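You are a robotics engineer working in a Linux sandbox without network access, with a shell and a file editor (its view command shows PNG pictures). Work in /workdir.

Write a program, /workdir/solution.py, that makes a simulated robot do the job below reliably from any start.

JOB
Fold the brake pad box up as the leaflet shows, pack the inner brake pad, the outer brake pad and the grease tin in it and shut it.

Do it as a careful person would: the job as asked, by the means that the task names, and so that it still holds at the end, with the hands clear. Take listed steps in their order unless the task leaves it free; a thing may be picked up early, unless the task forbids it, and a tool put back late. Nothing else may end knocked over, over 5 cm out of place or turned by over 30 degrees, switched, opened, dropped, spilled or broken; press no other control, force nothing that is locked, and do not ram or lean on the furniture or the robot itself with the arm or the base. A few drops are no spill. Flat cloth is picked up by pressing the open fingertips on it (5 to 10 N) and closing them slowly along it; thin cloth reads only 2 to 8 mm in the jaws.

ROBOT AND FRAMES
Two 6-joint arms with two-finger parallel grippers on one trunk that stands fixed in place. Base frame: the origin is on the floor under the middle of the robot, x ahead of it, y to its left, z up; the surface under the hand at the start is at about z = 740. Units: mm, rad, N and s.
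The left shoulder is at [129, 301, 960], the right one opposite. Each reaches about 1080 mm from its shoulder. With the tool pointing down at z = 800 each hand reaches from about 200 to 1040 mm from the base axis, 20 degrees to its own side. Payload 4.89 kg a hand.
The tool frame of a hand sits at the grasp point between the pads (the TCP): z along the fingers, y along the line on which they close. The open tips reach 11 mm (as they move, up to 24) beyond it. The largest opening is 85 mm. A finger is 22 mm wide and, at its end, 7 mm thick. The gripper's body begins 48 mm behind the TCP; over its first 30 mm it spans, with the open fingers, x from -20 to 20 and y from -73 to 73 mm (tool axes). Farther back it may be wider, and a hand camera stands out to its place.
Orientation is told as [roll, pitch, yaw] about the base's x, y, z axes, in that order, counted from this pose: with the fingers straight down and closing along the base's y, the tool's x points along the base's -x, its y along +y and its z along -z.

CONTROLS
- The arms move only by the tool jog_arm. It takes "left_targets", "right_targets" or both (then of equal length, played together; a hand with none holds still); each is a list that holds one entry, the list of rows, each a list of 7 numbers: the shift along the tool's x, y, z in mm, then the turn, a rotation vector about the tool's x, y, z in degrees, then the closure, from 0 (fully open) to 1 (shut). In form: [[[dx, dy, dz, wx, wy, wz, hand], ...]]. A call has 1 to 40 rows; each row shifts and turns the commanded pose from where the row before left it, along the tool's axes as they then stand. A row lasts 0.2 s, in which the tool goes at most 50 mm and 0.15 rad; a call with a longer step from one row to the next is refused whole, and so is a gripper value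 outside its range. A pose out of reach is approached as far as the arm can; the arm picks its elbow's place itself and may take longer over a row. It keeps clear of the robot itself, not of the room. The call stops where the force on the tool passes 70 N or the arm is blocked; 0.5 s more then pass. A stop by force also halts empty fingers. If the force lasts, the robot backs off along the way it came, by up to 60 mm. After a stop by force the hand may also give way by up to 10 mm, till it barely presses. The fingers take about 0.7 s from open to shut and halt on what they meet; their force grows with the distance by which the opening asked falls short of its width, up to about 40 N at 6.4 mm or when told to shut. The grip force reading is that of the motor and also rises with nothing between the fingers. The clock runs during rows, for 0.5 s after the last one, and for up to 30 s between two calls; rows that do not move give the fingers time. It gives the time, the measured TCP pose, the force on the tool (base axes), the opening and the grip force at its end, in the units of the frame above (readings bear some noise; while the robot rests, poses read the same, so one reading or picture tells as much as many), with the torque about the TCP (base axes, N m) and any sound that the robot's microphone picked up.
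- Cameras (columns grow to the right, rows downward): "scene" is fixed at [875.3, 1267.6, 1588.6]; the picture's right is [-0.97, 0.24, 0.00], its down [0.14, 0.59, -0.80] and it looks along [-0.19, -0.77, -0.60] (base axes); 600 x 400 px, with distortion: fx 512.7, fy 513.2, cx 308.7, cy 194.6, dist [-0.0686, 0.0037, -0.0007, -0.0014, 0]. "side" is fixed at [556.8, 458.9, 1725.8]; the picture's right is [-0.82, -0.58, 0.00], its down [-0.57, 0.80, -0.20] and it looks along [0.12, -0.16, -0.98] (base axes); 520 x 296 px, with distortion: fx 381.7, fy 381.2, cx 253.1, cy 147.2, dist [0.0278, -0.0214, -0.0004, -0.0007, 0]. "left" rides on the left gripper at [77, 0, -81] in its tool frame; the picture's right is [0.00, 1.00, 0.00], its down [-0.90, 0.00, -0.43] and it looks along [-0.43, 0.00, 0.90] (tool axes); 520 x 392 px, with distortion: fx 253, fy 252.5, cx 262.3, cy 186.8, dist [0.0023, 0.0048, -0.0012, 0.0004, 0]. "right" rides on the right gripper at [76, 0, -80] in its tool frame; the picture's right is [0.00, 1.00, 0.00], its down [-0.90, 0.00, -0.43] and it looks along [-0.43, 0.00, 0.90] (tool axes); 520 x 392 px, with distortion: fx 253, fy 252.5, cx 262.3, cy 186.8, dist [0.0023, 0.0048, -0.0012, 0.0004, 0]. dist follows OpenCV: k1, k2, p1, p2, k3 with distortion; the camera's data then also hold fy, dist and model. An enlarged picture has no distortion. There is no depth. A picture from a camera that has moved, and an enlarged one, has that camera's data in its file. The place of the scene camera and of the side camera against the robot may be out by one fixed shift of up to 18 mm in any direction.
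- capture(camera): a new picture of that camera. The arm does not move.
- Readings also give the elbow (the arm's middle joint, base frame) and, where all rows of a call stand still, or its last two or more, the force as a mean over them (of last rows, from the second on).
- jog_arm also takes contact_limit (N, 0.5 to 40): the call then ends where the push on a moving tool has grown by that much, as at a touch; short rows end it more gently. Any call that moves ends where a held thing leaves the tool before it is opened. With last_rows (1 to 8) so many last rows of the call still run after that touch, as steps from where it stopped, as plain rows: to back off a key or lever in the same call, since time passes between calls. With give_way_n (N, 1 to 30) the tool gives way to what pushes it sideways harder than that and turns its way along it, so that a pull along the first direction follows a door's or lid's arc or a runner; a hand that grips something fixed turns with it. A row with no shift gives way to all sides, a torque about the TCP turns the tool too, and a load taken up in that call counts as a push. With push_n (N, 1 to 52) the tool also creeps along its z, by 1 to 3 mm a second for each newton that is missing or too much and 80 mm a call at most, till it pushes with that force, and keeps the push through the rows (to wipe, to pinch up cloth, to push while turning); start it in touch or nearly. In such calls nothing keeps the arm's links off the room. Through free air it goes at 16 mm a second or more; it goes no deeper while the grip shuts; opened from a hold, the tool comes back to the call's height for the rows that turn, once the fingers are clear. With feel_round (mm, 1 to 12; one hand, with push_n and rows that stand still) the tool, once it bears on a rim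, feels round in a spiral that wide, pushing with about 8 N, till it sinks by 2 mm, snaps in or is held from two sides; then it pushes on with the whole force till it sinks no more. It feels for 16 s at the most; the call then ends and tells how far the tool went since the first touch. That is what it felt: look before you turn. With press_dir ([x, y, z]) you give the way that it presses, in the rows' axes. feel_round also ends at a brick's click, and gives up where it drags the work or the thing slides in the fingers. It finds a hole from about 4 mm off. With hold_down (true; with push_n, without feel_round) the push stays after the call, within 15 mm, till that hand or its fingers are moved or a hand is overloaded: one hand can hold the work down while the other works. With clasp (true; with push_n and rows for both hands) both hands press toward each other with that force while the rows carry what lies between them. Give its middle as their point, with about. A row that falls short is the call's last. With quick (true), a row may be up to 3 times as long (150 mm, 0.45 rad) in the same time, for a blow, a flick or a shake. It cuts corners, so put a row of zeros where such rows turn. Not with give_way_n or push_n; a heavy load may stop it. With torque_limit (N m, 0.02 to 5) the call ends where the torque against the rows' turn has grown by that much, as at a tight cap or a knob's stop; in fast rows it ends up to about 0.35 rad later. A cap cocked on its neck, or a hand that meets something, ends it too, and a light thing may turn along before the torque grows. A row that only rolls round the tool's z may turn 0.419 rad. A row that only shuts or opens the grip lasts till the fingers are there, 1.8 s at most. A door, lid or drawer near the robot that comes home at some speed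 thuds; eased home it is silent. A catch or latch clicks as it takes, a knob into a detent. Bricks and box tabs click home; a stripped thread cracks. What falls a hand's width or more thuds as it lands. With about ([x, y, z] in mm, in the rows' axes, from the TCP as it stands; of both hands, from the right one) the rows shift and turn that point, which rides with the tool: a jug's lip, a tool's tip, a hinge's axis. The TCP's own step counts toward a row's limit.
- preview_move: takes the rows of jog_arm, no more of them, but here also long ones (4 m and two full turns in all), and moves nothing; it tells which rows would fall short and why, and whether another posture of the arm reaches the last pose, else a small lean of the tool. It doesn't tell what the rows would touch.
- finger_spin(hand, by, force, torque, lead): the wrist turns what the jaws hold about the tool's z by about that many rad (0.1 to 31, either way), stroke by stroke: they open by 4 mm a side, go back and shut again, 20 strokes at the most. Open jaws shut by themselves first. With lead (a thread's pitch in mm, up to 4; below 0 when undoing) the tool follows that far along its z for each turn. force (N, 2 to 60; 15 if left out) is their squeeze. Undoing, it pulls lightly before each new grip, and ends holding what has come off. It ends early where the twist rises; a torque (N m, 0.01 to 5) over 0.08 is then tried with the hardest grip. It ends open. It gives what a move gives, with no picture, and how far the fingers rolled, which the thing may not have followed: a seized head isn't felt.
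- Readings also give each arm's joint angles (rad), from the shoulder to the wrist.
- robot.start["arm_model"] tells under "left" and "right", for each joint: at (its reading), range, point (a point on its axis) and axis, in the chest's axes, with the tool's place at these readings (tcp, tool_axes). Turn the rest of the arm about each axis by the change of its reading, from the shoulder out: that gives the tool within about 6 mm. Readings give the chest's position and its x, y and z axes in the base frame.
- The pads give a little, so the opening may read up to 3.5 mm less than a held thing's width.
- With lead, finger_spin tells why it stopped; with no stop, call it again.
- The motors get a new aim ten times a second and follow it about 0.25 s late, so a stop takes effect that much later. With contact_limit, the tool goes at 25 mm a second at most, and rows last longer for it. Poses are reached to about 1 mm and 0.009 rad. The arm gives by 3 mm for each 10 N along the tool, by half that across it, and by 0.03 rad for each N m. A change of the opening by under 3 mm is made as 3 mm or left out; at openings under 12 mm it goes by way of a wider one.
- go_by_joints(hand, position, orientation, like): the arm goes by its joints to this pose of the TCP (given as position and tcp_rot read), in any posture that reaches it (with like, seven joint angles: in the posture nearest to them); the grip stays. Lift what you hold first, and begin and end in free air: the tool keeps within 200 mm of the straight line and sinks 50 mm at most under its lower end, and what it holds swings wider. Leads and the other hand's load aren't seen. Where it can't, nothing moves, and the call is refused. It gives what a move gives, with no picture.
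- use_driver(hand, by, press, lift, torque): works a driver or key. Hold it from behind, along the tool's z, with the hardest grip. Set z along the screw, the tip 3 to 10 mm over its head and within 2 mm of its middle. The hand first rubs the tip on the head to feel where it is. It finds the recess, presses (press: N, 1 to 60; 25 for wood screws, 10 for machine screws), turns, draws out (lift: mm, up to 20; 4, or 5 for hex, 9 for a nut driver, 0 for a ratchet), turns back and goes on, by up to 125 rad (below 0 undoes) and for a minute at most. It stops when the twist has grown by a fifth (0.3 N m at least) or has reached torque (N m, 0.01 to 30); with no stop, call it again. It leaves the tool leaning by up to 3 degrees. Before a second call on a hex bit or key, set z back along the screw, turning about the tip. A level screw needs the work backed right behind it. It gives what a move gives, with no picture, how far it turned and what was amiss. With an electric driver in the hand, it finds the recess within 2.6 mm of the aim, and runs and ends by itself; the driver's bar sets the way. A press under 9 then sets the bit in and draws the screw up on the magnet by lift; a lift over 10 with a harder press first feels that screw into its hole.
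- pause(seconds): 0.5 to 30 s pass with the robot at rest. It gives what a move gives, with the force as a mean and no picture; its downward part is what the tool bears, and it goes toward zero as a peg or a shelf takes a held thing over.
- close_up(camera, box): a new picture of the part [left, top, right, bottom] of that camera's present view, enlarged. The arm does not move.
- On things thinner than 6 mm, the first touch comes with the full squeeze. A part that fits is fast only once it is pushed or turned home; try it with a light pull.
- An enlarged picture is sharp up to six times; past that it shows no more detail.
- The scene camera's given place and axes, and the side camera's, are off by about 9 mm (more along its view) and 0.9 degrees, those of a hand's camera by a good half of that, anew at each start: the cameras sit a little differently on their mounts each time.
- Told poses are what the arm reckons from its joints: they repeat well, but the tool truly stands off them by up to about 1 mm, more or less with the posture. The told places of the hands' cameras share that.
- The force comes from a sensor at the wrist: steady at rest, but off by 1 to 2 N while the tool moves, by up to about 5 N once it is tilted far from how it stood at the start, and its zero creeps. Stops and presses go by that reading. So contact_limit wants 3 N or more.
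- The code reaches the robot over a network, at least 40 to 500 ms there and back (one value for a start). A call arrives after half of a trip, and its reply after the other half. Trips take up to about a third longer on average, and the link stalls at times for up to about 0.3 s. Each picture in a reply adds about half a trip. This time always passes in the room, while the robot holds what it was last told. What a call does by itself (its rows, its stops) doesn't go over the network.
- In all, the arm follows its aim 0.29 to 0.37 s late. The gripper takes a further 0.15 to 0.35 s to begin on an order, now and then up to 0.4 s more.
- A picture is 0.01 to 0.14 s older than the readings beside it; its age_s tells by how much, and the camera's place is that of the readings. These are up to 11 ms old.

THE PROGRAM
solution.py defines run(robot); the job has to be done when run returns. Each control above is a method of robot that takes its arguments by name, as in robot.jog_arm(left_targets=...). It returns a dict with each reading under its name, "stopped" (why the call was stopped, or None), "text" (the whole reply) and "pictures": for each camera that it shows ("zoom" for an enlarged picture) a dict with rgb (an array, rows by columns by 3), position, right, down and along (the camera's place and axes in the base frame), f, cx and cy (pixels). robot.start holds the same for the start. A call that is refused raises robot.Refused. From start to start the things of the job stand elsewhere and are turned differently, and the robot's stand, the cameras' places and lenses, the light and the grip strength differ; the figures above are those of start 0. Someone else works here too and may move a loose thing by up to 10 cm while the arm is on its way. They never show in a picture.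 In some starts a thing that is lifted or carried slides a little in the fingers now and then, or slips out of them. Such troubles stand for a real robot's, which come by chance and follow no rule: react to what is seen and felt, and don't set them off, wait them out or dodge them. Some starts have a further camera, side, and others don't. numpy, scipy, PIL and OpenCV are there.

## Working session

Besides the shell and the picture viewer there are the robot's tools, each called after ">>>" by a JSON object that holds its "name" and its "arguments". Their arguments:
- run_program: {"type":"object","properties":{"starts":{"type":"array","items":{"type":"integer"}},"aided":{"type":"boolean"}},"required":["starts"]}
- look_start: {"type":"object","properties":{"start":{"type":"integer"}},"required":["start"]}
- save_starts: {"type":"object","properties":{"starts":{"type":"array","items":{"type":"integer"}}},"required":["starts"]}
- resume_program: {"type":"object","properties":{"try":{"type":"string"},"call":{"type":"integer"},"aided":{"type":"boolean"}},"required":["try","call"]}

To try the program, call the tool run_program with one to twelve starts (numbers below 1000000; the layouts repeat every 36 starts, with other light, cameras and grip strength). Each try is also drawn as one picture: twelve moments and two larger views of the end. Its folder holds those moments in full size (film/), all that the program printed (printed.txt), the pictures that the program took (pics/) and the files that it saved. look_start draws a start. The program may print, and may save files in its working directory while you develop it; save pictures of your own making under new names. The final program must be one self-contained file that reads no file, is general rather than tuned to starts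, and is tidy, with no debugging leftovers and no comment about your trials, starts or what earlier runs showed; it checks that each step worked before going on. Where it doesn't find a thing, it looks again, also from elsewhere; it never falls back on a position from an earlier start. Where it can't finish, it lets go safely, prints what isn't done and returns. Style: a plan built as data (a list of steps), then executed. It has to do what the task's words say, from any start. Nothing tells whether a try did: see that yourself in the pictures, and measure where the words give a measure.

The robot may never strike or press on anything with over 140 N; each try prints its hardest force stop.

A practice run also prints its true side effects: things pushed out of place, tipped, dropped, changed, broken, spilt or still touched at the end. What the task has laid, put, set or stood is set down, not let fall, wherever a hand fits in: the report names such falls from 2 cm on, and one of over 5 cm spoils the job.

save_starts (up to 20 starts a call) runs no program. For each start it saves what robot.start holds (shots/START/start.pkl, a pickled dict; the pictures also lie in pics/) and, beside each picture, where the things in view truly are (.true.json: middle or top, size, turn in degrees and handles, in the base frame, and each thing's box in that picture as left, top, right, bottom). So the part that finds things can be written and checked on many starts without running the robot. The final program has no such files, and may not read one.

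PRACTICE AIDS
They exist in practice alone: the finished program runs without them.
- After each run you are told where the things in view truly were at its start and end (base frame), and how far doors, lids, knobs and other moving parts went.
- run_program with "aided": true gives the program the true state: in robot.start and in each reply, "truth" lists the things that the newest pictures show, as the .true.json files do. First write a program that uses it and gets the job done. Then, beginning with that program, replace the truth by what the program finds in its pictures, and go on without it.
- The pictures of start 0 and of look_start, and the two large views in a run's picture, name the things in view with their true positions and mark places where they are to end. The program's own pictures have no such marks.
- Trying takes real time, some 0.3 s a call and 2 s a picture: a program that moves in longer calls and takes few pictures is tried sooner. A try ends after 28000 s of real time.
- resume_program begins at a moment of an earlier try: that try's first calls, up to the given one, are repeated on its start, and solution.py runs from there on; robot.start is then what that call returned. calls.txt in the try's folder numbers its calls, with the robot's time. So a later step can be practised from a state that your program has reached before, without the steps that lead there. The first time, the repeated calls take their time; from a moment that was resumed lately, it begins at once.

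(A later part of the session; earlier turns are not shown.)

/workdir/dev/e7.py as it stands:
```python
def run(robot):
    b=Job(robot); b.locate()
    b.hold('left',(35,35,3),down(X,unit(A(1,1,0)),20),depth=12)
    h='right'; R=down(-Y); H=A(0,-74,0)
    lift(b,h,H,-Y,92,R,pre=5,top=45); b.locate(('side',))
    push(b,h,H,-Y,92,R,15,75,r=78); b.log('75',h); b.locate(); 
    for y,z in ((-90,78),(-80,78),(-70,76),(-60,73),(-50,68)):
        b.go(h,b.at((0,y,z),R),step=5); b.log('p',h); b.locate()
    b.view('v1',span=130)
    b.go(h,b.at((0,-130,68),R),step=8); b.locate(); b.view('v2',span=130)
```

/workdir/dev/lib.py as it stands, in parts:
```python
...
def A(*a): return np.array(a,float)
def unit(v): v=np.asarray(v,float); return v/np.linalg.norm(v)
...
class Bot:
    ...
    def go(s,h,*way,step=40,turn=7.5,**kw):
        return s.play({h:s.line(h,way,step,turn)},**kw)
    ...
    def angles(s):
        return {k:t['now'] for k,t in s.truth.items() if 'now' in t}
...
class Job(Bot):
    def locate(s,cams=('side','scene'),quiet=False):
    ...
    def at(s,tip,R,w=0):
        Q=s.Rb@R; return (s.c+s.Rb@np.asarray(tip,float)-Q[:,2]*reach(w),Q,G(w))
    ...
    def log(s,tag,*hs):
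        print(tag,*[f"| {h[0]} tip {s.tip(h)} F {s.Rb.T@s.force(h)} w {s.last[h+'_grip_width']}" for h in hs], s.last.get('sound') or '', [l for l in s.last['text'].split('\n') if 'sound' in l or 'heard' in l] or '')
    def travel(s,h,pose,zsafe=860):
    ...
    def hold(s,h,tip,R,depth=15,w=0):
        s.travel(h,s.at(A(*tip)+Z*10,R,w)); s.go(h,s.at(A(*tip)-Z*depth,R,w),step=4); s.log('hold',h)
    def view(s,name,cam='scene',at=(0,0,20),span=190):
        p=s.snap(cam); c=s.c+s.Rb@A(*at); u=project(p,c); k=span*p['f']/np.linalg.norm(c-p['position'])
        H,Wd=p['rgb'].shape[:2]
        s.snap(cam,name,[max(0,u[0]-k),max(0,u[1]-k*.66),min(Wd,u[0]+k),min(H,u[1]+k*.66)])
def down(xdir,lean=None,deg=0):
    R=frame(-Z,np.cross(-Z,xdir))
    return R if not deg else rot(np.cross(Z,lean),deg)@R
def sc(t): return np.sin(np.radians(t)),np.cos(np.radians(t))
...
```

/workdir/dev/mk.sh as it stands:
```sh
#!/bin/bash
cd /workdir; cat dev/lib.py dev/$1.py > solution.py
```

View /workdir/tmp/a.png

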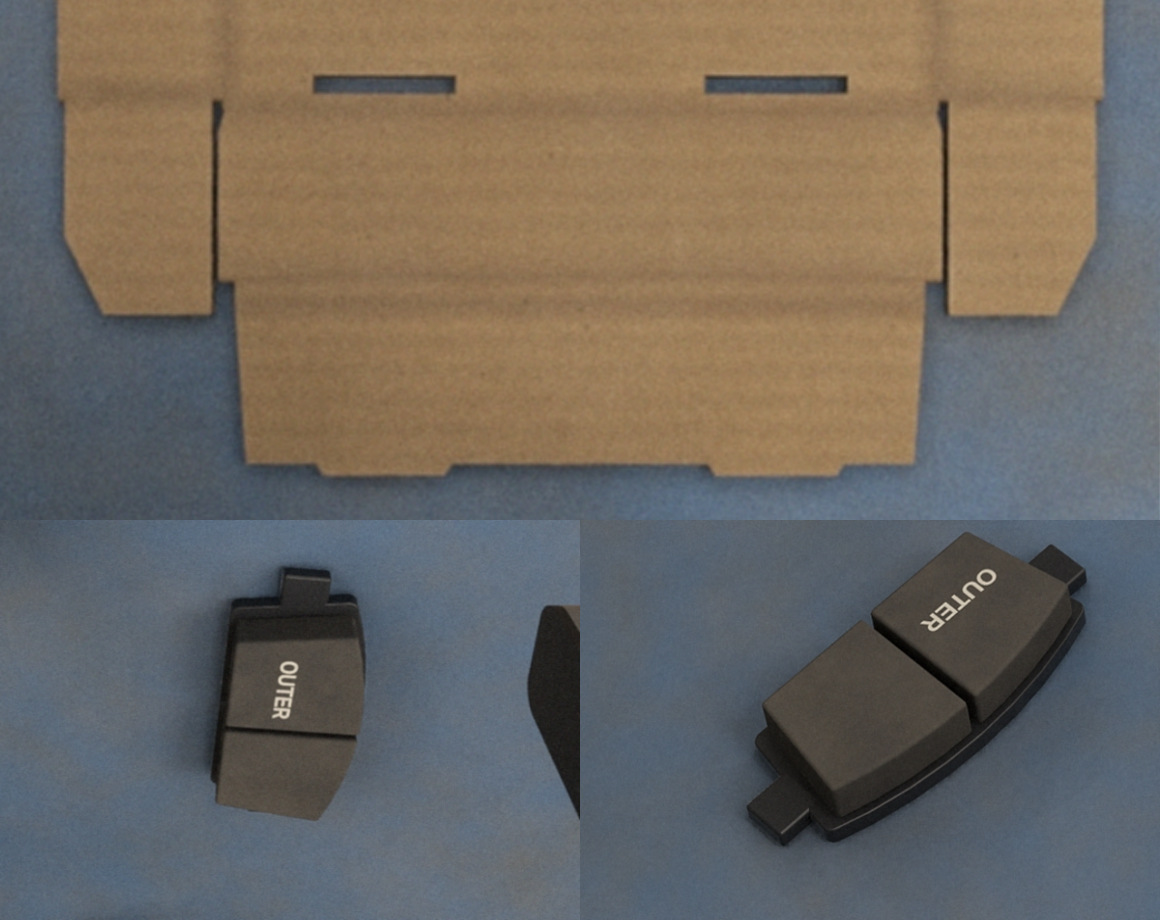

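```bash
cd /workdir
sed -i 's/(35,35,3)/(15,25,3)/; s/-Y,92,R/-Y,89,R/g' dev/e7.py; dev/mk.sh e7
```

```text
(no output)
```

>>> {"name": "resume_program", "arguments": {"try": "011_start23", "call": 49, "aided": true}}

```text
start 23: the program ran to its end; ended at 190 s after 33 calls; force stops 0; side effects: pad box is still touched; picture: runs/014_start23/film.png
truly, at the start (base frame, mm): brake pad box middle [624.0, -117.0, 741.0], turned 91.0 degrees; inner brake pad middle [1053.0, -308.0, 749.0], turned -116.0 degrees; brake pad box inside top [622.0, -117.0, 743.0], turned 91.0 degrees; outer brake pad middle [889.0, -267.0, 749.0], turned -6.0 degrees; grease tin middle [752.0, -313.0, 749.0], turned -32.0 degrees; box leaflet middle [718.0, -519.0, 873.0], turned -178.0 degrees; brake pad box right back ear middle [527.0, -6.0, 741.0], turned to 0.0 degrees (shut 90.0, open 0.0); brake pad box right side middle [622.0, -4.0, 741.0], turned to 0.0 degrees (shut 90.0, open 0.0); brake pad box right lid wing middle [433.0, -17.0, 741.0], turned to 0.0 degrees (shut 90.0, open 0.0); brake pad box back wall middle [528.0, -119.0, 741.0], turned to -0.0 degrees (shut 90.0, open 0.0); brake pad box right front ear middle [720.0, -3.0, 741.0], turned to -0.0 degrees (shut 90.0, open 0.0); brake pad box lid middle [438.0, -120.0, 741.0], turned to 0.0 degrees (shut 90.0, open 0.0); brake pad box front wall middle [720.0, -116.0, 741.0], turned to -0.0 degrees (shut 90.0, open 0.0); brake pad box left back ear middle [531.0, -231.0, 741.0], turned to 0.0 degrees (shut 90.0, open 0.0); brake pad box wall top middle [745.0, -115.0, 741.0], turned to -0.0 degrees (shut 90.0, open 0.0); brake pad box left side middle [626.0, -230.0, 741.0], turned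 to 0.0 degrees (shut 90.0, open 0.0)
truly, at the end (base frame, mm): brake pad box middle [629.0, -118.0, 741.0], turned 91.0 degrees; inner brake pad middle [1053.0, -308.0, 749.0], turned -116.0 degrees; brake pad box inside top [627.0, -118.0, 743.0], turned 91.0 degrees; outer brake pad middle [889.0, -267.0, 749.0], turned -6.0 degrees; grease tin middle [752.0, -313.0, 749.0], turned -32.0 degrees; brake pad box right back ear middle [553.0, -42.0, 770.0], turned to 79.5 degrees (shut 90.0, open 0.0); brake pad box back wall middle [533.0, -120.0, 741.0], turned to 0.2 degrees (shut 90.0, open 0.0); brake pad box right side middle [627.0, -18.0, 761.0], turned to 67.1 degrees (shut 90.0, open 0.0); brake pad box wall top middle [750.0, -116.0, 742.0], turned to -1.0 degrees (shut 90.0, open 0.0); brake pad box inner wall middle [774.0, -116.0, 742.0], turned to -1.0 degrees (shut 90.0, open 0.0); brake pad box front wall middle [725.0, -117.0, 742.0], turned to 1.0 degrees (shut 90.0, open 0.0); brake pad box left back ear middle [555.0, -197.0, 770.0], turned to 79.4 degrees (shut 90.0, open 0.0); brake pad box right front ear middle [703.0, -42.0, 772.0], turned to 80.0 degrees (shut 90.0, open 0.0); brake pad box left front ear middle [705.0, -192.0, 772.0], turned to 80.7 degrees (shut 90.0, open 0.0); brake pad box left side middle [631.0, -218.0, 761.0], turned to 67.2 degrees (shut 90.0, open 0.0); brake pad box lid middle [443.0, -121.0, 742.0], turned to -0.1 degrees (shut 90.0, open 0.0)
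truly, parts that move: brake pad box right back ear turns from 90 (shut) to 0 (open) degrees: 0 at the start, 0 to 79.5 on the way, 79.5 at the end; brake pad box right side turns from 90 (shut) to 0 (open) degrees: 0 at the start, 0 to 67.1 on the way, 67.1 at the end; brake pad box right lid wing turns from 90 (shut) to 0 (open) degrees: 0 at the start, 0 to 0 on the way, 0 at the end; brake pad box back wall turns from 90 (shut) to 0 (open) degrees: -0 at the start, -0 to 0.2 on the way, 0.2 at the end; brake pad box right front ear turns from 90 (shut) to 0 (open) degrees: -0 at the start, -0 to 80.1 on the way, 80 at the end; brake pad box lid turns from 90 (shut) to 0 (open) degrees: 0 at the start, -0.1 to 0 on the way, -0.1 at the end; brake pad box front wall turns from 90 (shut) to 0 (open) degrees: -0 at the start, -0 to 1 on the way, 1 at the end; brake pad box left back ear turns from 90 (shut) to 0 (open) degrees: 0 at the start, 0 to 79.5 on the way, 79.4 at the end
    box [ 628.2 -117.7] 91.0 tilt 0 {'L back ear': 80, 'L side': 67, 'L front ear': 81, 'R back ear': 80, 'R side': 67}
hold | l tip [15.8 25.3  4.6] F [ 4.4  6.1 28.3] w 0.0  
lifted | r tip [   0.3 -145.6   60.3] F [ 0.4 -0.4 -0.1] w 0.0  
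    box [ 628.4 -118.2] 90.9 tilt 0 {'inner wall': -1, 'wall top': -1, 'R back ear': 80, 'R side': 67, 'front wall': 1, 'L back ear': 79, 'R front ear': 80, 'L side': 67, 'L front ear': 81}
75 | r tip [  -0.  -110.5   75.6] F [ 0.4 -0.4  0.1] w 0.0  
    box [ 628.8 -118.2] 90.9 tilt 0 {'R back ear': 80, 'R side': 67, 'wall top': -1, 'front wall': 1, 'inner wall': -1, 'R front ear': 80, 'L front ear': 81, 'L back ear': 79, 'L side': 67}
p | r tip [ -0.2 -91.   80.3] F [ 0.8 -0.8 -0.2] w 0.0  
    box [ 628.8 -118.2] 90.9 tilt 0 {'R back ear': 80, 'R side': 67, 'front wall': 1, 'L front ear': 81, 'R front ear': 80, 'wall top': -1, 'L back ear': 79, 'inner wall': -1, 'L side': 67}
p | r tip [  0.3 -80.5  79.8] F [ 0.6 -0.4  0. ] w 0.0  
    box [ 628.8 -118.2] 90.9 tilt 0 {'R back ear': 80, 'R side': 67, 'front wall': 1, 'R front ear': 80, 'L front ear': 81, 'L back ear': 79, 'wall top': -1, 'inner wall': -1, 'L side': 67}
p | r tip [ -0.2 -71.2  77.8] F [ 0.7 -1.   0.2] w 0.0  
    box [ 628.8 -118.2] 90.9 tilt 0 {'R back ear': 80, 'R side': 67, 'L front ear': 81, 'front wall': 1, 'R front ear': 80, 'L back ear': 79, 'wall top': -1, 'inner wall': -1, 'L side': 67}
p | r tip [  0.1 -61.3  74.4] F [ 0.4 -0.8  0.3] w 0.0  
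    box [ 628.8 -118.2] 90.9 tilt 0 {'R back ear': 80, 'R side': 67, 'R front ear': 80, 'L front ear': 81, 'front wall': 1, 'L back ear': 79, 'wall top': -1, 'L side': 67, 'inner wall': -1}
p | r tip [ -0.1 -51.4  70.1] F [ 0.6 -0.8 -0.2] w 0.0  
    box [ 628.8 -118.2] 90.9 tilt 0 {'R back ear': 80, 'R side': 67, 'L front ear': 81, 'R front ear': 80, 'front wall': 1, 'L back ear': 79, 'wall top': -1, 'L side': 67, 'inner wall': -1}
    box [ 629.  -118.2] 90.8 tilt 0 {'R back ear': 80, 'R side': 67, 'wall top': -1, 'inner wall': -1, 'front wall': 1, 'L back ear': 79, 'R front ear': 80, 'L front ear': 81, 'L side': 67}
```

```bash
cd /workdir; cat > dev/e7.py <<'E'
def run(robot):
    b=Job(robot); b.locate(quiet=True)
    b.hold('left',(15,25,3),down(X,unit(A(1,1,0)),20),depth=14)
    h='right'; R=down(-Y); H=A(0,-74,0); out=-Y; L=89; half=11; pre=6
    P=lambda r,z: b.at(H+out*(r+half)+Z*z,R)
    b.travel(h,P(L+8,12))
    b.go(h,P(L+8,-1.5)+(4,)); b.log('down',h)
    b.go(h,P(L-pre,-1.5)+(2,)); b.log('in',h)
    t0=0
    for t1 in (2,4,8,15,25,45):
        way=[]
        for t in np.linspace(t0,t1,9)[1:]:
            s_,c_=sc(t); way.append(P((L-pre*(1-t/200))*c_,-1+(L-pre*1.3)*s_))
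        t0=t1
        b.go(h,*way); b.log(t1,h); b.locate(('side',),quiet=True); a=b.angles(); print([a.get(n) for n in ('front wall','wall top','inner wall')])
E
dev/mk.sh e7
```

```text
(no output)
```

>>> {"name": "resume_program", "arguments": {"try": "011_start23", "call": 49, "aided": true}}

```text
start 23: the program ran to its end; ended at 177 s after 19 calls; force stops 0; side effects: pad box is still touched; picture: runs/015_start23/film.png
truly, at the start (base frame, mm): brake pad box middle [624.0, -117.0, 741.0], turned 91.0 degrees; inner brake pad middle [1053.0, -308.0, 749.0], turned -116.0 degrees; brake pad box inside top [622.0, -117.0, 743.0], turned 91.0 degrees; outer brake pad middle [889.0, -267.0, 749.0], turned -6.0 degrees; grease tin middle [752.0, -313.0, 749.0], turned -32.0 degrees; box leaflet middle [718.0, -519.0, 873.0], turned -178.0 degrees; brake pad box right back ear middle [527.0, -6.0, 741.0], turned to 0.0 degrees (shut 90.0, open 0.0); brake pad box right side middle [622.0, -4.0, 741.0], turned to 0.0 degrees (shut 90.0, open 0.0); brake pad box right lid wing middle [433.0, -17.0, 741.0], turned to 0.0 degrees (shut 90.0, open 0.0); brake pad box back wall middle [528.0, -119.0, 741.0], turned to -0.0 degrees (shut 90.0, open 0.0); brake pad box right front ear middle [720.0, -3.0, 741.0], turned to -0.0 degrees (shut 90.0, open 0.0); brake pad box lid middle [438.0, -120.0, 741.0], turned to 0.0 degrees (shut 90.0, open 0.0); brake pad box front wall middle [720.0, -116.0, 741.0], turned to -0.0 degrees (shut 90.0, open 0.0); brake pad box left back ear middle [531.0, -231.0, 741.0], turned to 0.0 degrees (shut 90.0, open 0.0); brake pad box wall top middle [745.0, -115.0, 741.0], turned to -0.0 degrees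 (shut 90.0, open 0.0); brake pad box left side middle [626.0, -230.0, 741.0], turned to 0.0 degrees (shut 90.0, open 0.0)
truly, at the end (base frame, mm): brake pad box middle [628.0, -119.0, 741.0], turned 91.0 degrees; inner brake pad middle [1053.0, -308.0, 749.0], turned -116.0 degrees; brake pad box inside top [626.0, -119.0, 743.0], turned 91.0 degrees; outer brake pad middle [889.0, -267.0, 749.0], turned -6.0 degrees; grease tin middle [752.0, -313.0, 749.0], turned -32.0 degrees; brake pad box right back ear middle [551.0, -42.0, 770.0], turned to 79.5 degrees (shut 90.0, open 0.0); brake pad box back wall middle [532.0, -120.0, 741.0], turned to 0.2 degrees (shut 90.0, open 0.0); brake pad box inner wall middle [773.0, -117.0, 742.0], turned to -1.5 degrees (shut 90.0, open 0.0); brake pad box wall top middle [748.0, -117.0, 742.0], turned to 2.6 degrees (shut 90.0, open 0.0); brake pad box right side middle [626.0, -19.0, 761.0], turned to 67.1 degrees (shut 90.0, open 0.0); brake pad box front wall middle [723.0, -117.0, 741.0], turned to -0.0 degrees (shut 90.0, open 0.0); brake pad box left back ear middle [553.0, -197.0, 770.0], turned to 79.4 degrees (shut 90.0, open 0.0); brake pad box right front ear middle [702.0, -42.0, 772.0], turned to 80.0 degrees (shut 90.0, open 0.0); brake pad box left front ear middle [704.0, -193.0, 772.0], turned to 80.7 degrees (shut 90.0, open 0.0); brake pad box left side middle [629.0, -218.0, 761.0], turned to 67.2 degrees (shut 90.0, open 0.0); brake pad box lid middle [441.0, -121.0, 742.0], turned to -0.1 degrees (shut 90.0, open 0.0)
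truly, parts that move: brake pad box right back ear turns from 90 (shut) to 0 (open) degrees: 0 at the start, 0 to 79.5 on the way, 79.5 at the end; brake pad box right side turns from 90 (shut) to 0 (open) degrees: 0 at the start, 0 to 67.1 on the way, 67.1 at the end; brake pad box right lid wing turns from 90 (shut) to 0 (open) degrees: 0 at the start, 0 to 0 on the way, 0 at the end; brake pad box back wall turns from 90 (shut) to 0 (open) degrees: -0 at the start, -0 to 0.2 on the way, 0.2 at the end; brake pad box right front ear turns from 90 (shut) to 0 (open) degrees: -0 at the start, -0 to 80.1 on the way, 80 at the end; brake pad box lid turns from 90 (shut) to 0 (open) degrees: 0 at the start, -0.1 to 0 on the way, -0.1 at the end; brake pad box front wall turns from 90 (shut) to 0 (open) degrees: -0 at the start, -0 to 11.8 on the way, -0 at the end; brake pad box left back ear turns from 90 (shut) to 0 (open) degrees: 0 at the start, 0 to 79.5 on the way, 79.4 at the end
hold | l tip [15.7 25.3  4.6] F [ 5.4  7.1 34.3] w 0.0  
down | r tip [  -0.2 -182.2    0.9] F [ 0.4 -0.5  0.3] w 0.0  
in | r tip [  -1.1 -175.5    4.3] F [  0.6 -19.9   0.4] w 0.0  
2 | r tip [  -1.1 -174.6    6.9] F [ -0.6 -16.4   0.1] w 0.0  
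[1.1, 3.1, 2.9]
4 | r tip [  -0.5 -174.6   10.1] F [ -0.5 -16.8   1.3] w 0.0  
[1.5, 4.8, 4.4]
8 | r tip [  -1.  -172.9   16.9] F [ -1.  -14.8   2.1] w 0.0  
[1.2, 9.1, 8.8]
15 | r tip [  -1.  -170.6   25.7] F [ -0.7 -11.8   2.4] w 0.0  
[5.3, 11.4, 10.9]
25 | r tip [  -0.6 -164.7   39.1] F [-1.3 -9.9  2.3] w 0.0  
[11.8, 14.8, 13.6]
45 | r tip [   0.3 -144.6   59.1] F [ 0.5 -0.6 -0.2] w 0.0  
[-0.0, 2.6, -1.5]
```

```bash
cd /workdir
cat >> dev/lib.py <<'E'
def lift(b,h,H,out,L,R,pre=8,top=50,half=11):
    P=lambda r,z: b.at(H+out*(r+half)+Z*z,R)
    b.travel(h,P(L+6,12))
    way=[P(L+6,-2)+(4,),P(L+1,-2)+(2,),P(L-pre,-5)+(2,),P(L-pre,-5),P(L-pre,-1)+(1,)]
    for t in np.arange(2,top+.1,2):
        s_,c_=sc(t); way.append(P((L-pre*(1-t/200))*c_,-1+(L-pre*1.3)*s_))
    b.go(h,*way); b.log('lifted',h); b.fa()
    b.go(h,P(L+8,-1+(L-pre*1.3)*s_)+(8,),P(L+8,2)+(8,))
def fa(b,names=('front wall','wall top','inner wall','left side','right side','left front ear','right front ear')):
    b.locate(quiet=True); a=b.angles(); print('     ',[a.get(n) for n in names],b.c[:2])
Job.fa=fa
E
cat > dev/e7.py <<'E'
def run(robot):
    b=Job(robot); b.locate(quiet=True)
    b.hold('left',(15,40,3),down(X,unit(A(1,1,0)),20),depth=14)
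    h='right'; R=down(-Y); H=A(0,-120.5,0)
    lift(b,h,H,-Y,42.6,R,pre=7,top=70); b.fa()
    P=lambda y,z: b.at((0,y-11,z),R)
    for y,z in ((-160,4),(-150,14),(-140,28),(-125,42),(-110,52),(-95,60),(-80,65),(-65,66),(-50,62),(-42,52)):
        b.go(h,P(y,z),step=3); b.log('p',h); b.fa()
    b.view('v1',span=130)
    b.go(h,P(-42,90),P(-130,90),step=8); b.fa(); b.view('v2',span=130)
E
dev/mk.sh e7
```

```text
(no output)
```

>>> {"name": "resume_program", "arguments": {"try": "011_start23", "call": 49, "aided": true}}

```text
start 23: the program ran to its end; ended at 209 s after 49 calls; force stops 0; side effects: pad box is still touched; picture: runs/016_start23/film.png
truly, at the start (base frame, mm): brake pad box middle [624.0, -117.0, 741.0], turned 91.0 degrees; inner brake pad middle [1053.0, -308.0, 749.0], turned -116.0 degrees; brake pad box inside top [622.0, -117.0, 743.0], turned 91.0 degrees; outer brake pad middle [889.0, -267.0, 749.0], turned -6.0 degrees; grease tin middle [752.0, -313.0, 749.0], turned -32.0 degrees; box leaflet middle [718.0, -519.0, 873.0], turned -178.0 degrees; brake pad box right back ear middle [527.0, -6.0, 741.0], turned to 0.0 degrees (shut 90.0, open 0.0); brake pad box right side middle [622.0, -4.0, 741.0], turned to 0.0 degrees (shut 90.0, open 0.0); brake pad box right lid wing middle [433.0, -17.0, 741.0], turned to 0.0 degrees (shut 90.0, open 0.0); brake pad box back wall middle [528.0, -119.0, 741.0], turned to -0.0 degrees (shut 90.0, open 0.0); brake pad box right front ear middle [720.0, -3.0, 741.0], turned to -0.0 degrees (shut 90.0, open 0.0); brake pad box lid middle [438.0, -120.0, 741.0], turned to 0.0 degrees (shut 90.0, open 0.0); brake pad box front wall middle [720.0, -116.0, 741.0],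 turned to -0.0 degrees (shut 90.0, open 0.0); brake pad box left back ear middle [531.0, -231.0, 741.0], turned to 0.0 degrees (shut 90.0, open 0.0); brake pad box wall top middle [745.0, -115.0, 741.0], turned to -0.0 degrees (shut 90.0, open 0.0); brake pad box left side middle [626.0, -230.0, 741.0], turned to 0.0 degrees (shut 90.0, open 0.0)
truly, at the end (base frame, mm): brake pad box middle [629.0, -119.0, 741.0], turned 91.0 degrees; inner brake pad middle [1053.0, -308.0, 749.0], turned -116.0 degrees; brake pad box inside top [627.0, -119.0, 743.0], turned 91.0 degrees; outer brake pad middle [889.0, -267.0, 749.0], turned -6.0 degrees; grease tin middle [752.0, -313.0, 749.0], turned -32.0 degrees; brake pad box back wall middle [533.0, -120.0, 741.0], turned to 0.2 degrees (shut 90.0, open 0.0); brake pad box right back ear middle [553.0, -44.0, 769.0], turned to 79.5 degrees (shut 90.0, open 0.0); brake pad box inner wall middle [732.0, -117.0, 803.0], turned to 27.7 degrees (shut 90.0, open 0.0); brake pad box wall top middle [730.0, -117.0, 779.0], turned to 7.4 degrees (shut 90.0, open 0.0); brake pad box right side middle [627.0, -21.0, 762.0], turned to 71.7 degrees (shut 90.0, open 0.0); brake pad box left back ear middle [555.0, -195.0, 769.0], turned to 79.4 degrees (shut 90.0, open 0.0); brake pad box front wall middle [716.0, -118.0, 759.0], turned to 53.4 degrees (shut 90.0, open 0.0); brake pad box left side middle [630.0, -217.0, 762.0], turned to 71.7 degrees (shut 90.0, open 0.0); brake pad box right front ear middle [703.0, -45.0, 770.0], turned to 80.1 degrees (shut 90.0, open 0.0); brake pad box left front ear middle [705.0, -191.0, 770.0], turned to 80.8 degrees (shut 90.0, open 0.0); brake pad box lid middle [442.0, -121.0, 742.0],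 turned to -0.1 degrees (shut 90.0, open 0.0)
truly, parts that move: brake pad box right back ear turns from 90 (shut) to 0 (open) degrees: 0 at the start, 0 to 79.5 on the way, 79.5 at the end; brake pad box right side turns from 90 (shut) to 0 (open) degrees: 0 at the start, 0 to 71.7 on the way, 71.7 at the end; brake pad box right lid wing turns from 90 (shut) to 0 (open) degrees: 0 at the start, 0 to 0 on the way, 0 at the end; brake pad box back wall turns from 90 (shut) to 0 (open) degrees: -0 at the start, -0 to 0.2 on the way, 0.2 at the end; brake pad box right front ear turns from 90 (shut) to 0 (open) degrees: -0 at the start, -0 to 113.1 on the way, 80.1 at the end; brake pad box lid turns from 90 (shut) to 0 (open) degrees: 0 at the start, -0.1 to 0 on the way, -0.1 at the end; brake pad box front wall turns from 90 (shut) to 0 (open) degrees: -0 at the start, -0.2 to 96.4 on the way, 53.4 at the end; brake pad box left back ear turns from 90 (shut) to 0 (open) degrees: 0 at the start, 0 to 79.5 on the way, 79.4 at the end
hold | l tip [15.5 40.7  4.6] F [ 5.2  7.6 33.7] w 0.0  
lifted | r tip [  -1.3 -149.6   40.5] F [-2.2 -9.7 12. ] w 0.0  
      [-0.2, 15.9, 52.7, 67.2, 67.1, 80.7, 80.1] [ 627.6 -118.2]
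      [-0.0, 6.6, 24.6, 67.2, 67.1, 80.7, 80.0] [ 627.8 -118.4]
p | r tip [   0.2 -171.7    6.7] F [ 0.2 -0.6  0.1] w 0.0  
      [-0.0, 6.6, 24.6, 67.2, 67.1, 80.7, 80.0] [ 628.  -118.4]
p | r tip [  -0.2 -163.    17.7] F [ 1.3 -3.9  0.8] w 0.0  
      [0.2, 11.6, 36.9, 67.2, 67.1, 80.7, 80.0] [ 628.  -118.6]
p | r tip [   0.1 -151.9   31.2] F [ 1.1 -3.4  0.6] w 0.0  
      [7.3, 15.1, 43.9, 67.2, 67.1, 80.7, 80.0] [ 628.  -118.8]
p | r tip [  -0.3 -137.4   43.7] F [ 0.2 -3.1 -1.1] w 0.0  
      [17.4, 18.4, 48.9, 67.2, 67.1, 80.7, 80.0] [ 628.  -118.8]
p | r tip [  -0.4 -122.7   55. ] F [ 0.  -5.1  1.2] w 0.0  
      [32.0, 18.7, 49.8, 67.2, 67.1, 80.7, 80.0] [ 628.  -118.8]
p | r tip [  -0.5 -108.4   62.8] F [ 0.4 -3.9  1.5] w 0.0  
      [46.4, 18.7, 49.6, 67.2, 67.1, 80.7, 80.0] [ 628.  -118.8]
p | r tip [ -0.4 -91.8  67.6] F [ 0.5 -3.2  2.5] w 0.0  
      [62.4, 17.6, 47.4, 67.2, 67.1, 80.7, 80.0] [ 628.2 -118.8]
p | r tip [ -0.5 -77.2  68.7] F [-1.3 -2.6  2.1] w 0.0  
      [76.3, 16.3, 44.5, 67.2, 67.1, 83.4, 83.4] [ 628.2 -118.8]
p | r tip [ -0.2 -61.5  64.5] F [-0.1 -1.7  3.7] w 0.0  
      [90.4, 15.8, 44.4, 67.9, 67.8, 100.6, 100.7] [ 628.4 -118.8]
p | r tip [  0.1 -53.1  57.6] F [-0.5  0.4 10.9] w 0.0  
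      [96.4, 17.6, 52.2, 71.6, 71.5, 112.8, 112.9] [ 628.6 -118.8]
      [53.4, 7.4, 27.7, 71.7, 71.7, 80.8, 80.1] [ 628.8 -118.8]
```

```bash
cd /workdir; ls; cat dev/lib.py; cat dev/mk.sh
```

```text
dev
pics
runs
shots
solution.py
start0
tmp
import numpy as np, cv2, json, pickle
from scipy.spatial.transform import Rotation as Rot
R0=np.diag([-1.,1,-1])
def A(*a): return np.array(a,float)
def unit(v): v=np.asarray(v,float); return v/np.linalg.norm(v)
def rot(axis,deg): return Rot.from_rotvec(unit(axis)*np.radians(deg)).as_matrix()
X,Y,Z=np.eye(3)
def frame(z,y):
    z=unit(z); y=unit(np.asarray(y,float)-z*np.dot(y,z)); return np.column_stack([np.cross(y,z),y,z])
class Bot:
    def __init__(s,robot):
        s.r=robot; s.last=robot.start; s.cmd={}; s.grip={}; s.truth={}; s.n=0
        s.take(robot.start)
        for h in ('left','right'):
            s.cmd[h]=s.pose(h); s.grip[h]=float(np.clip(1-s.last[h+'_grip_width']/85.2,0,1))
    def take(s,r):
        if 'left_position' in r: s.last=r
        for t in r.get('truth') or []: s.truth[t['name'].replace('brake pad box ','')]=t
        return r
    def pose(s,h):
        return np.array(s.last[h+'_position'],float), Rot.from_euler('xyz',s.last[h+'_tcp_rot']).as_matrix()@R0
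    def force(s,h): return np.array(s.last[h+'_contact_force'],float)
    def rows(s,h,pts):
        p,R=s.cmd[h]; out=[]
        for q,Q,g in pts:
            out.append([*map(float,R.T@(q-p)),*map(float,np.degrees(Rot.from_matrix(R.T@Q).as_rotvec())),float(g)]); p,R=q,Q
        return out
    def line(s,h,way,step=40,turn=7.5):
        p,R=s.cmd[h]; g0=s.grip[h]; out=[]
        for w in way:
            q=p if w[0] is None else np.asarray(w[0],float); Q=R if w[1] is None else w[1]
            g=w[2] if len(w)>2 and w[2] is not None else g0
            st=w[3] if len(w)>3 else step
            rv=Rot.from_matrix(Q@R.T).as_rotvec()
            n=int(max(1,np.ceil(np.linalg.norm(q-p)/st-1e-6),np.ceil(np.degrees(np.linalg.norm(rv))/turn-1e-6)))
            for i in range(1,n+1): out.append((p+(q-p)*i/n,Rot.from_rotvec(rv*i/n).as_matrix()@R,g))
            p,R,g0=q,Q,g
        return out
    def play(s,paths,**kw):
        n=max(len(v) for v in paths.values())
        paths={h:v+[v[-1]]*(n-len(v)) for h,v in paths.items()}
        for i in range(0,n,40):
            part={h:v[i:i+40] for h,v in paths.items()}
            r=s.take(s.r.jog_arm(**{h+'_targets':[s.rows(h,v)] for h,v in part.items()},**kw)); s.n+=1
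            for h,v in part.items():
                s.cmd[h]=v[-1][:2]; s.grip[h]=v[-1][2]
                err=np.linalg.norm(s.pose(h)[0]-s.cmd[h][0])
                if err>18 and not r['stopped']: print('  short',h,round(err,1),r['text'][-200:])
                if r['stopped'] or 'push_n' in kw or err>18: s.cmd[h]=s.pose(h)
            if r['stopped']:
                if 'contact_limit' in kw: break
                print('  stopped:',r['stopped'],{h:(s.pose(h)[0],s.force(h)) for h in paths}); raise SystemExit
        return r
    def go(s,h,*way,step=40,turn=7.5,**kw):
        return s.play({h:s.line(h,way,step,turn)},**kw)
    def both(s,lw,rw,step=40,turn=7.5,**kw):
        return s.play({'left':s.line('left',lw,step,turn),'right':s.line('right',rw,step,turn)},**kw)
    def show(s,tag,hs=('left','right')):
        o=f"{tag} t={s.last['t']:.1f}"
        for h in hs:
            p,R=s.pose(h); o+=f" | {h[0]} p={np.round(p,1).tolist()} e={np.round(p-s.cmd[h][0],1).tolist()} F={s.last[h+'_contact_force']} w={s.last[h+'_grip_width']}"
        print(o)
    def snap(s,cam,name=None,box=None):
        r=s.take(s.r.capture(camera=cam) if box is None else s.r.close_up(camera=cam,box=[int(b) for b in box]))
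        p=r['pictures'][cam if box is None else 'zoom']
        if name:
            cv2.imwrite(name+'.png',p['rgb'][:,:,::-1]); pickle.dump(p,open(name+'.pkl','wb'))
        return p
    def angles(s):
        return {k:t['now'] for k,t in s.truth.items() if 'now' in t}
def project(p,P):
    d=np.asarray(P,float)-p['position']; z=d@p['along']; x=d@p['right']/z; y=d@p['down']/z
    if 'dist' in p:
        k1,k2,p1,p2,k3=p['dist']; r2=x*x+y*y; f=1+k1*r2+k2*r2*r2+k3*r2**3
        x,y=x*f+2*p1*x*y+p2*(r2+2*x*x), y*f+p1*(r2+2*y*y)+2*p2*x*y
    return np.stack([p['f']*x+p['cx'],p.get('fy',p['f'])*y+p['cy']],-1)

def reach(w): return 11+np.sqrt(57.5**2-(37-(85.2-w)/2)**2)-44
def G(w): return float(np.clip(1-w/85.2,0,1))
def ang(b,*names,cams=('side','scene')):
    b.truth={}
    for c in cams: b.snap(c)
    a=b.angles(); t=b.truth.get('brake pad box',{})
    print('   ',{k:v for k,v in a.items() if abs(v)>0.5 or k in names},t.get('centre'),t.get('yaw'),t.get('tilt'))
SIDE={'left':1,'right':-1}
def ik(hand,p,R):
    """Vectorised: joint angles, link points."""
    s=SIDE[hand]; p=np.atleast_2d(p); R=R.reshape(-1,3,3)
    B=A(60,420*s,960); z=R[:,:,2]; W=p-242*z; d=W-B
    rho=np.maximum(np.hypot(d[:,0],d[:,1]),135)
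    phi=np.arctan2(d[:,1],d[:,0])+s*np.arcsin(134/rho)
    e=np.stack([np.cos(phi),np.sin(phi),0*phi],1); n=np.stack([-np.sin(phi),np.cos(phi),0*phi],1)
    a=np.cross(z,n); a/=np.maximum(np.linalg.norm(a,axis=1,keepdims=True),1e-6)
    P=W-100*a; r=((P-B)*e).sum(1); h=P[:,2]-960; D=np.hypot(r,h)
    q3=np.arccos(np.clip((D*D-425**2-392**2)/(2*425*392),-1,1))
    q1=np.arctan2(r,h)-np.arctan2(392*np.sin(q3),425+392*np.cos(q3))
    q4=q1+q3-np.arctan2((a*e).sum(1),a[:,2])+np.pi/2
    q5=np.arccos(np.clip(-s*(z*n).sum(1),-1,1))
    q6=s*np.arctan2((R[:,:,1]*a).sum(1)*-1,(R[:,:,0]*a).sum(1)*-1)
    E=B+425*(np.sin(q1)[:,None]*e+np.cos(q1)[:,None]*Z)
    return dict(q=np.stack([-s*phi,q1,q3,q4,q5,q6],1),D=D,B=B+0*W,E=E,P=P,W=W,n=-s*n,a=a,z=z)
np.set_printoptions(suppress=True,precision=1)
OTHER={'left':'right','right':'left'}
class Job(Bot):
    def locate(s,cams=('side','scene'),quiet=False):
        s.truth={}
        for c in cams: s.snap(c)
        T=s.truth; t=T['brake pad box']; c=A(*t['centre'][:2]); y=np.radians(t['yaw'])
        P=[(0,0)];Q=[c]
        for n,p in (('left side',(-91.5,0)),('right side',(91.5,0)),('front wall',(0,-74)),('back wall',(0,74))):
            if n in T: P.append(p);Q.append(T[n]['pivot'][:2])
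        P=np.array(P,float);Q=np.array(Q,float)
        if len(P)>2:
            a=P-P.mean(0);b=Q-Q.mean(0); y2=np.arctan2((a[:,0]*b[:,1]-a[:,1]*b[:,0]).sum(),(a*b).sum())
            y=y+.6*((y2-y+np.pi)%(2*np.pi)-np.pi)
        s.Rb=rot(Z,np.degrees(y)); s.c=A(*(Q.mean(0)-s.Rb[:2,:2]@P.mean(0)),740)
        if not quiet: print('    box',s.c[:2],round(np.degrees(y),1),'tilt',t['tilt'],{k.replace('left','L').replace('right','R'):round(v) for k,v in s.angles().items() if abs(v)>0.9})
    def at(s,tip,R,w=0):
        Q=s.Rb@R; return (s.c+s.Rb@np.asarray(tip,float)-Q[:,2]*reach(w),Q,G(w))
    def tip(s,h):
        p,R=s.pose(h); return s.Rb.T@(p+R[:,2]*reach(s.last[h+'_grip_width'])-s.c)
    def log(s,tag,*hs):
        print(tag,*[f"| {h[0]} tip {s.tip(h)} F {s.Rb.T@s.force(h)} w {s.last[h+'_grip_width']}" for h in hs], s.last.get('sound') or '', [l for l in s.last['text'].split('\n') if 'sound' in l or 'heard' in l] or '')
    def travel(s,h,pose,zsafe=860):
        p,R=s.cmd[h]; q,Q,g=pose
        up=A(p[0],p[1],max(p[2],zsafe)); over=A(q[0],q[1],max(q[2],zsafe))
        def split(p,R):
            v=np.cross(-Z,R[:,2]); n=np.linalg.norm(v); v=v/max(n,1e-9)*np.arctan2(n,-R[2,2])
            F=Rot.from_rotvec(-v).as_matrix()@R; yaw=np.arctan2(-F[1,0],-F[0,0])
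            phi=-SIDE[h]*ik(h,p,R)['q'][0,0]
            return v,phi+(yaw-phi+np.pi)%(2*np.pi)-np.pi
        v0,y0=split(up,R); v1,y1=split(over,Q)
        n=int(max(1,np.ceil(abs(y1-y0)/.4),np.ceil(np.linalg.norm(v1-v0)/.4)))
        way=[(up,R)]+[(up+(over-up)*t,Rot.from_rotvec(v0+(v1-v0)*t).as_matrix()@rot(Z,np.degrees(y0+(y1-y0)*t))@R0,g) for t in np.arange(1,n+1)/n]+[(q,Q,g)]
        return s.go(h,*way)
    def park(s,h):
        s.travel(h,(A(520,-60+SIDE[h]*300,980),R0,s.grip[h]))
    def hold(s,h,tip,R,depth=15,w=0):
        s.travel(h,s.at(A(*tip)+Z*10,R,w)); s.go(h,s.at(A(*tip)-Z*depth,R,w),step=4); s.log('hold',h)
    def view(s,name,cam='scene',at=(0,0,20),span=190):
        p=s.snap(cam); c=s.c+s.Rb@A(*at); u=project(p,c); k=span*p['f']/np.linalg.norm(c-p['position'])
        H,Wd=p['rgb'].shape[:2]
        s.snap(cam,name,[max(0,u[0]-k),max(0,u[1]-k*.66),min(Wd,u[0]+k),min(H,u[1]+k*.66)])
def down(xdir,lean=None,deg=0):
    R=frame(-Z,np.cross(-Z,xdir))
    return R if not deg else rot(np.cross(Z,lean),deg)@R
def sc(t): return np.sin(np.radians(t)),np.cos(np.radians(t))
def lift(b,h,H,out,L,R,pre=8,top=50,half=11):
    """H hinge point at table level"""
    P=lambda r,z: b.at(H+out*(r+half)+Z*z,R)
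    b.travel(h,P(L+6,12))
    way=[P(L+6,-1.5)+(4,),P(L-pre,-1.5)+(2,)]
    for t in np.arange(2.5,top+.1,2.5):
        s_,c_=sc(t); way.append(P((L-pre*(1-t/200))*c_,-1+(L-pre*1.3)*s_))
    b.go(h,*way); b.log('lifted',h)
    b.go(h,P(L+8,-1+(L-pre*1.3)*s_)+(8,),P(L+8,2)+(8,))
def push(b,h,H,out,L,R,t0,t1,r=33,half=11):
    def P(t):
        s_,c_=sc(t)
        if t<90: return b.at(H+out*(half+L*c_+1.5*s_)+Z*max(2,(r+1.5)*s_-(90-t)*.25),R)
        return b.at(H+out*(half+r*c_+1.5*s_)+Z*(1.5+r*s_-1.5*c_),R)
    return b.go(h,*[P(t) for t in np.linspace(t0,t1,int(abs(t1-t0)/5)+1)],step=6)

def ear(b,h,s,e,al=74,top=160):
    sa,ca=sc(al); hd=A(s*ca,0,sa); m=A(-s*sa,0,ca); H=A(s*91.5,e*70.7,1.5)
    R=down(s*X,s*X,10)
    def P(be,up=0):
        sb,cb=sc(be); d=e*cb*Y+sb*m; n=e*sb*Y-cb*m
        off=1.5+11*abs(cb)+7*abs(sb)
        return b.at(H+hd*(20+up)+d*33+n*off,R)
    b.travel(h,P(-35,45))
    b.go(h,P(-35)+(12,),*[P(t) for t in np.arange(-20,top+.1,10)]); b.log(f'ear {s} {e}',h)
    b.go(h,P(top-25),P(top-50)); b.go(h,(b.cmd[h][0]+Z*50,None),step=15)
def lift(b,h,H,out,L,R,pre=8,top=50,half=11):
    P=lambda r,z: b.at(H+out*(r+half)+Z*z,R)
    b.travel(h,P(L+6,12))
    way=[P(L+6,-2)+(4,),P(L+1,-2)+(2,),P(L-pre,-5)+(2,),P(L-pre,-5),P(L-pre,-1)+(1,)]
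    for t in np.arange(2,top+.1,2):
        s_,c_=sc(t); way.append(P((L-pre*(1-t/200))*c_,-1+(L-pre*1.3)*s_))
    b.go(h,*way); b.log('lifted',h); b.fa()
    b.go(h,P(L+8,-1+(L-pre*1.3)*s_)+(8,),P(L+8,2)+(8,))
def fa(b,names=('front wall','wall top','inner wall','left side','right side','left front ear','right front ear')):
    b.locate(quiet=True); a=b.angles(); print('     ',[a.get(n) for n in names],b.c[:2])
Job.fa=fa
#!/bin/bash
cd /workdir; cat dev/lib.py dev/$1.py > solution.py
```

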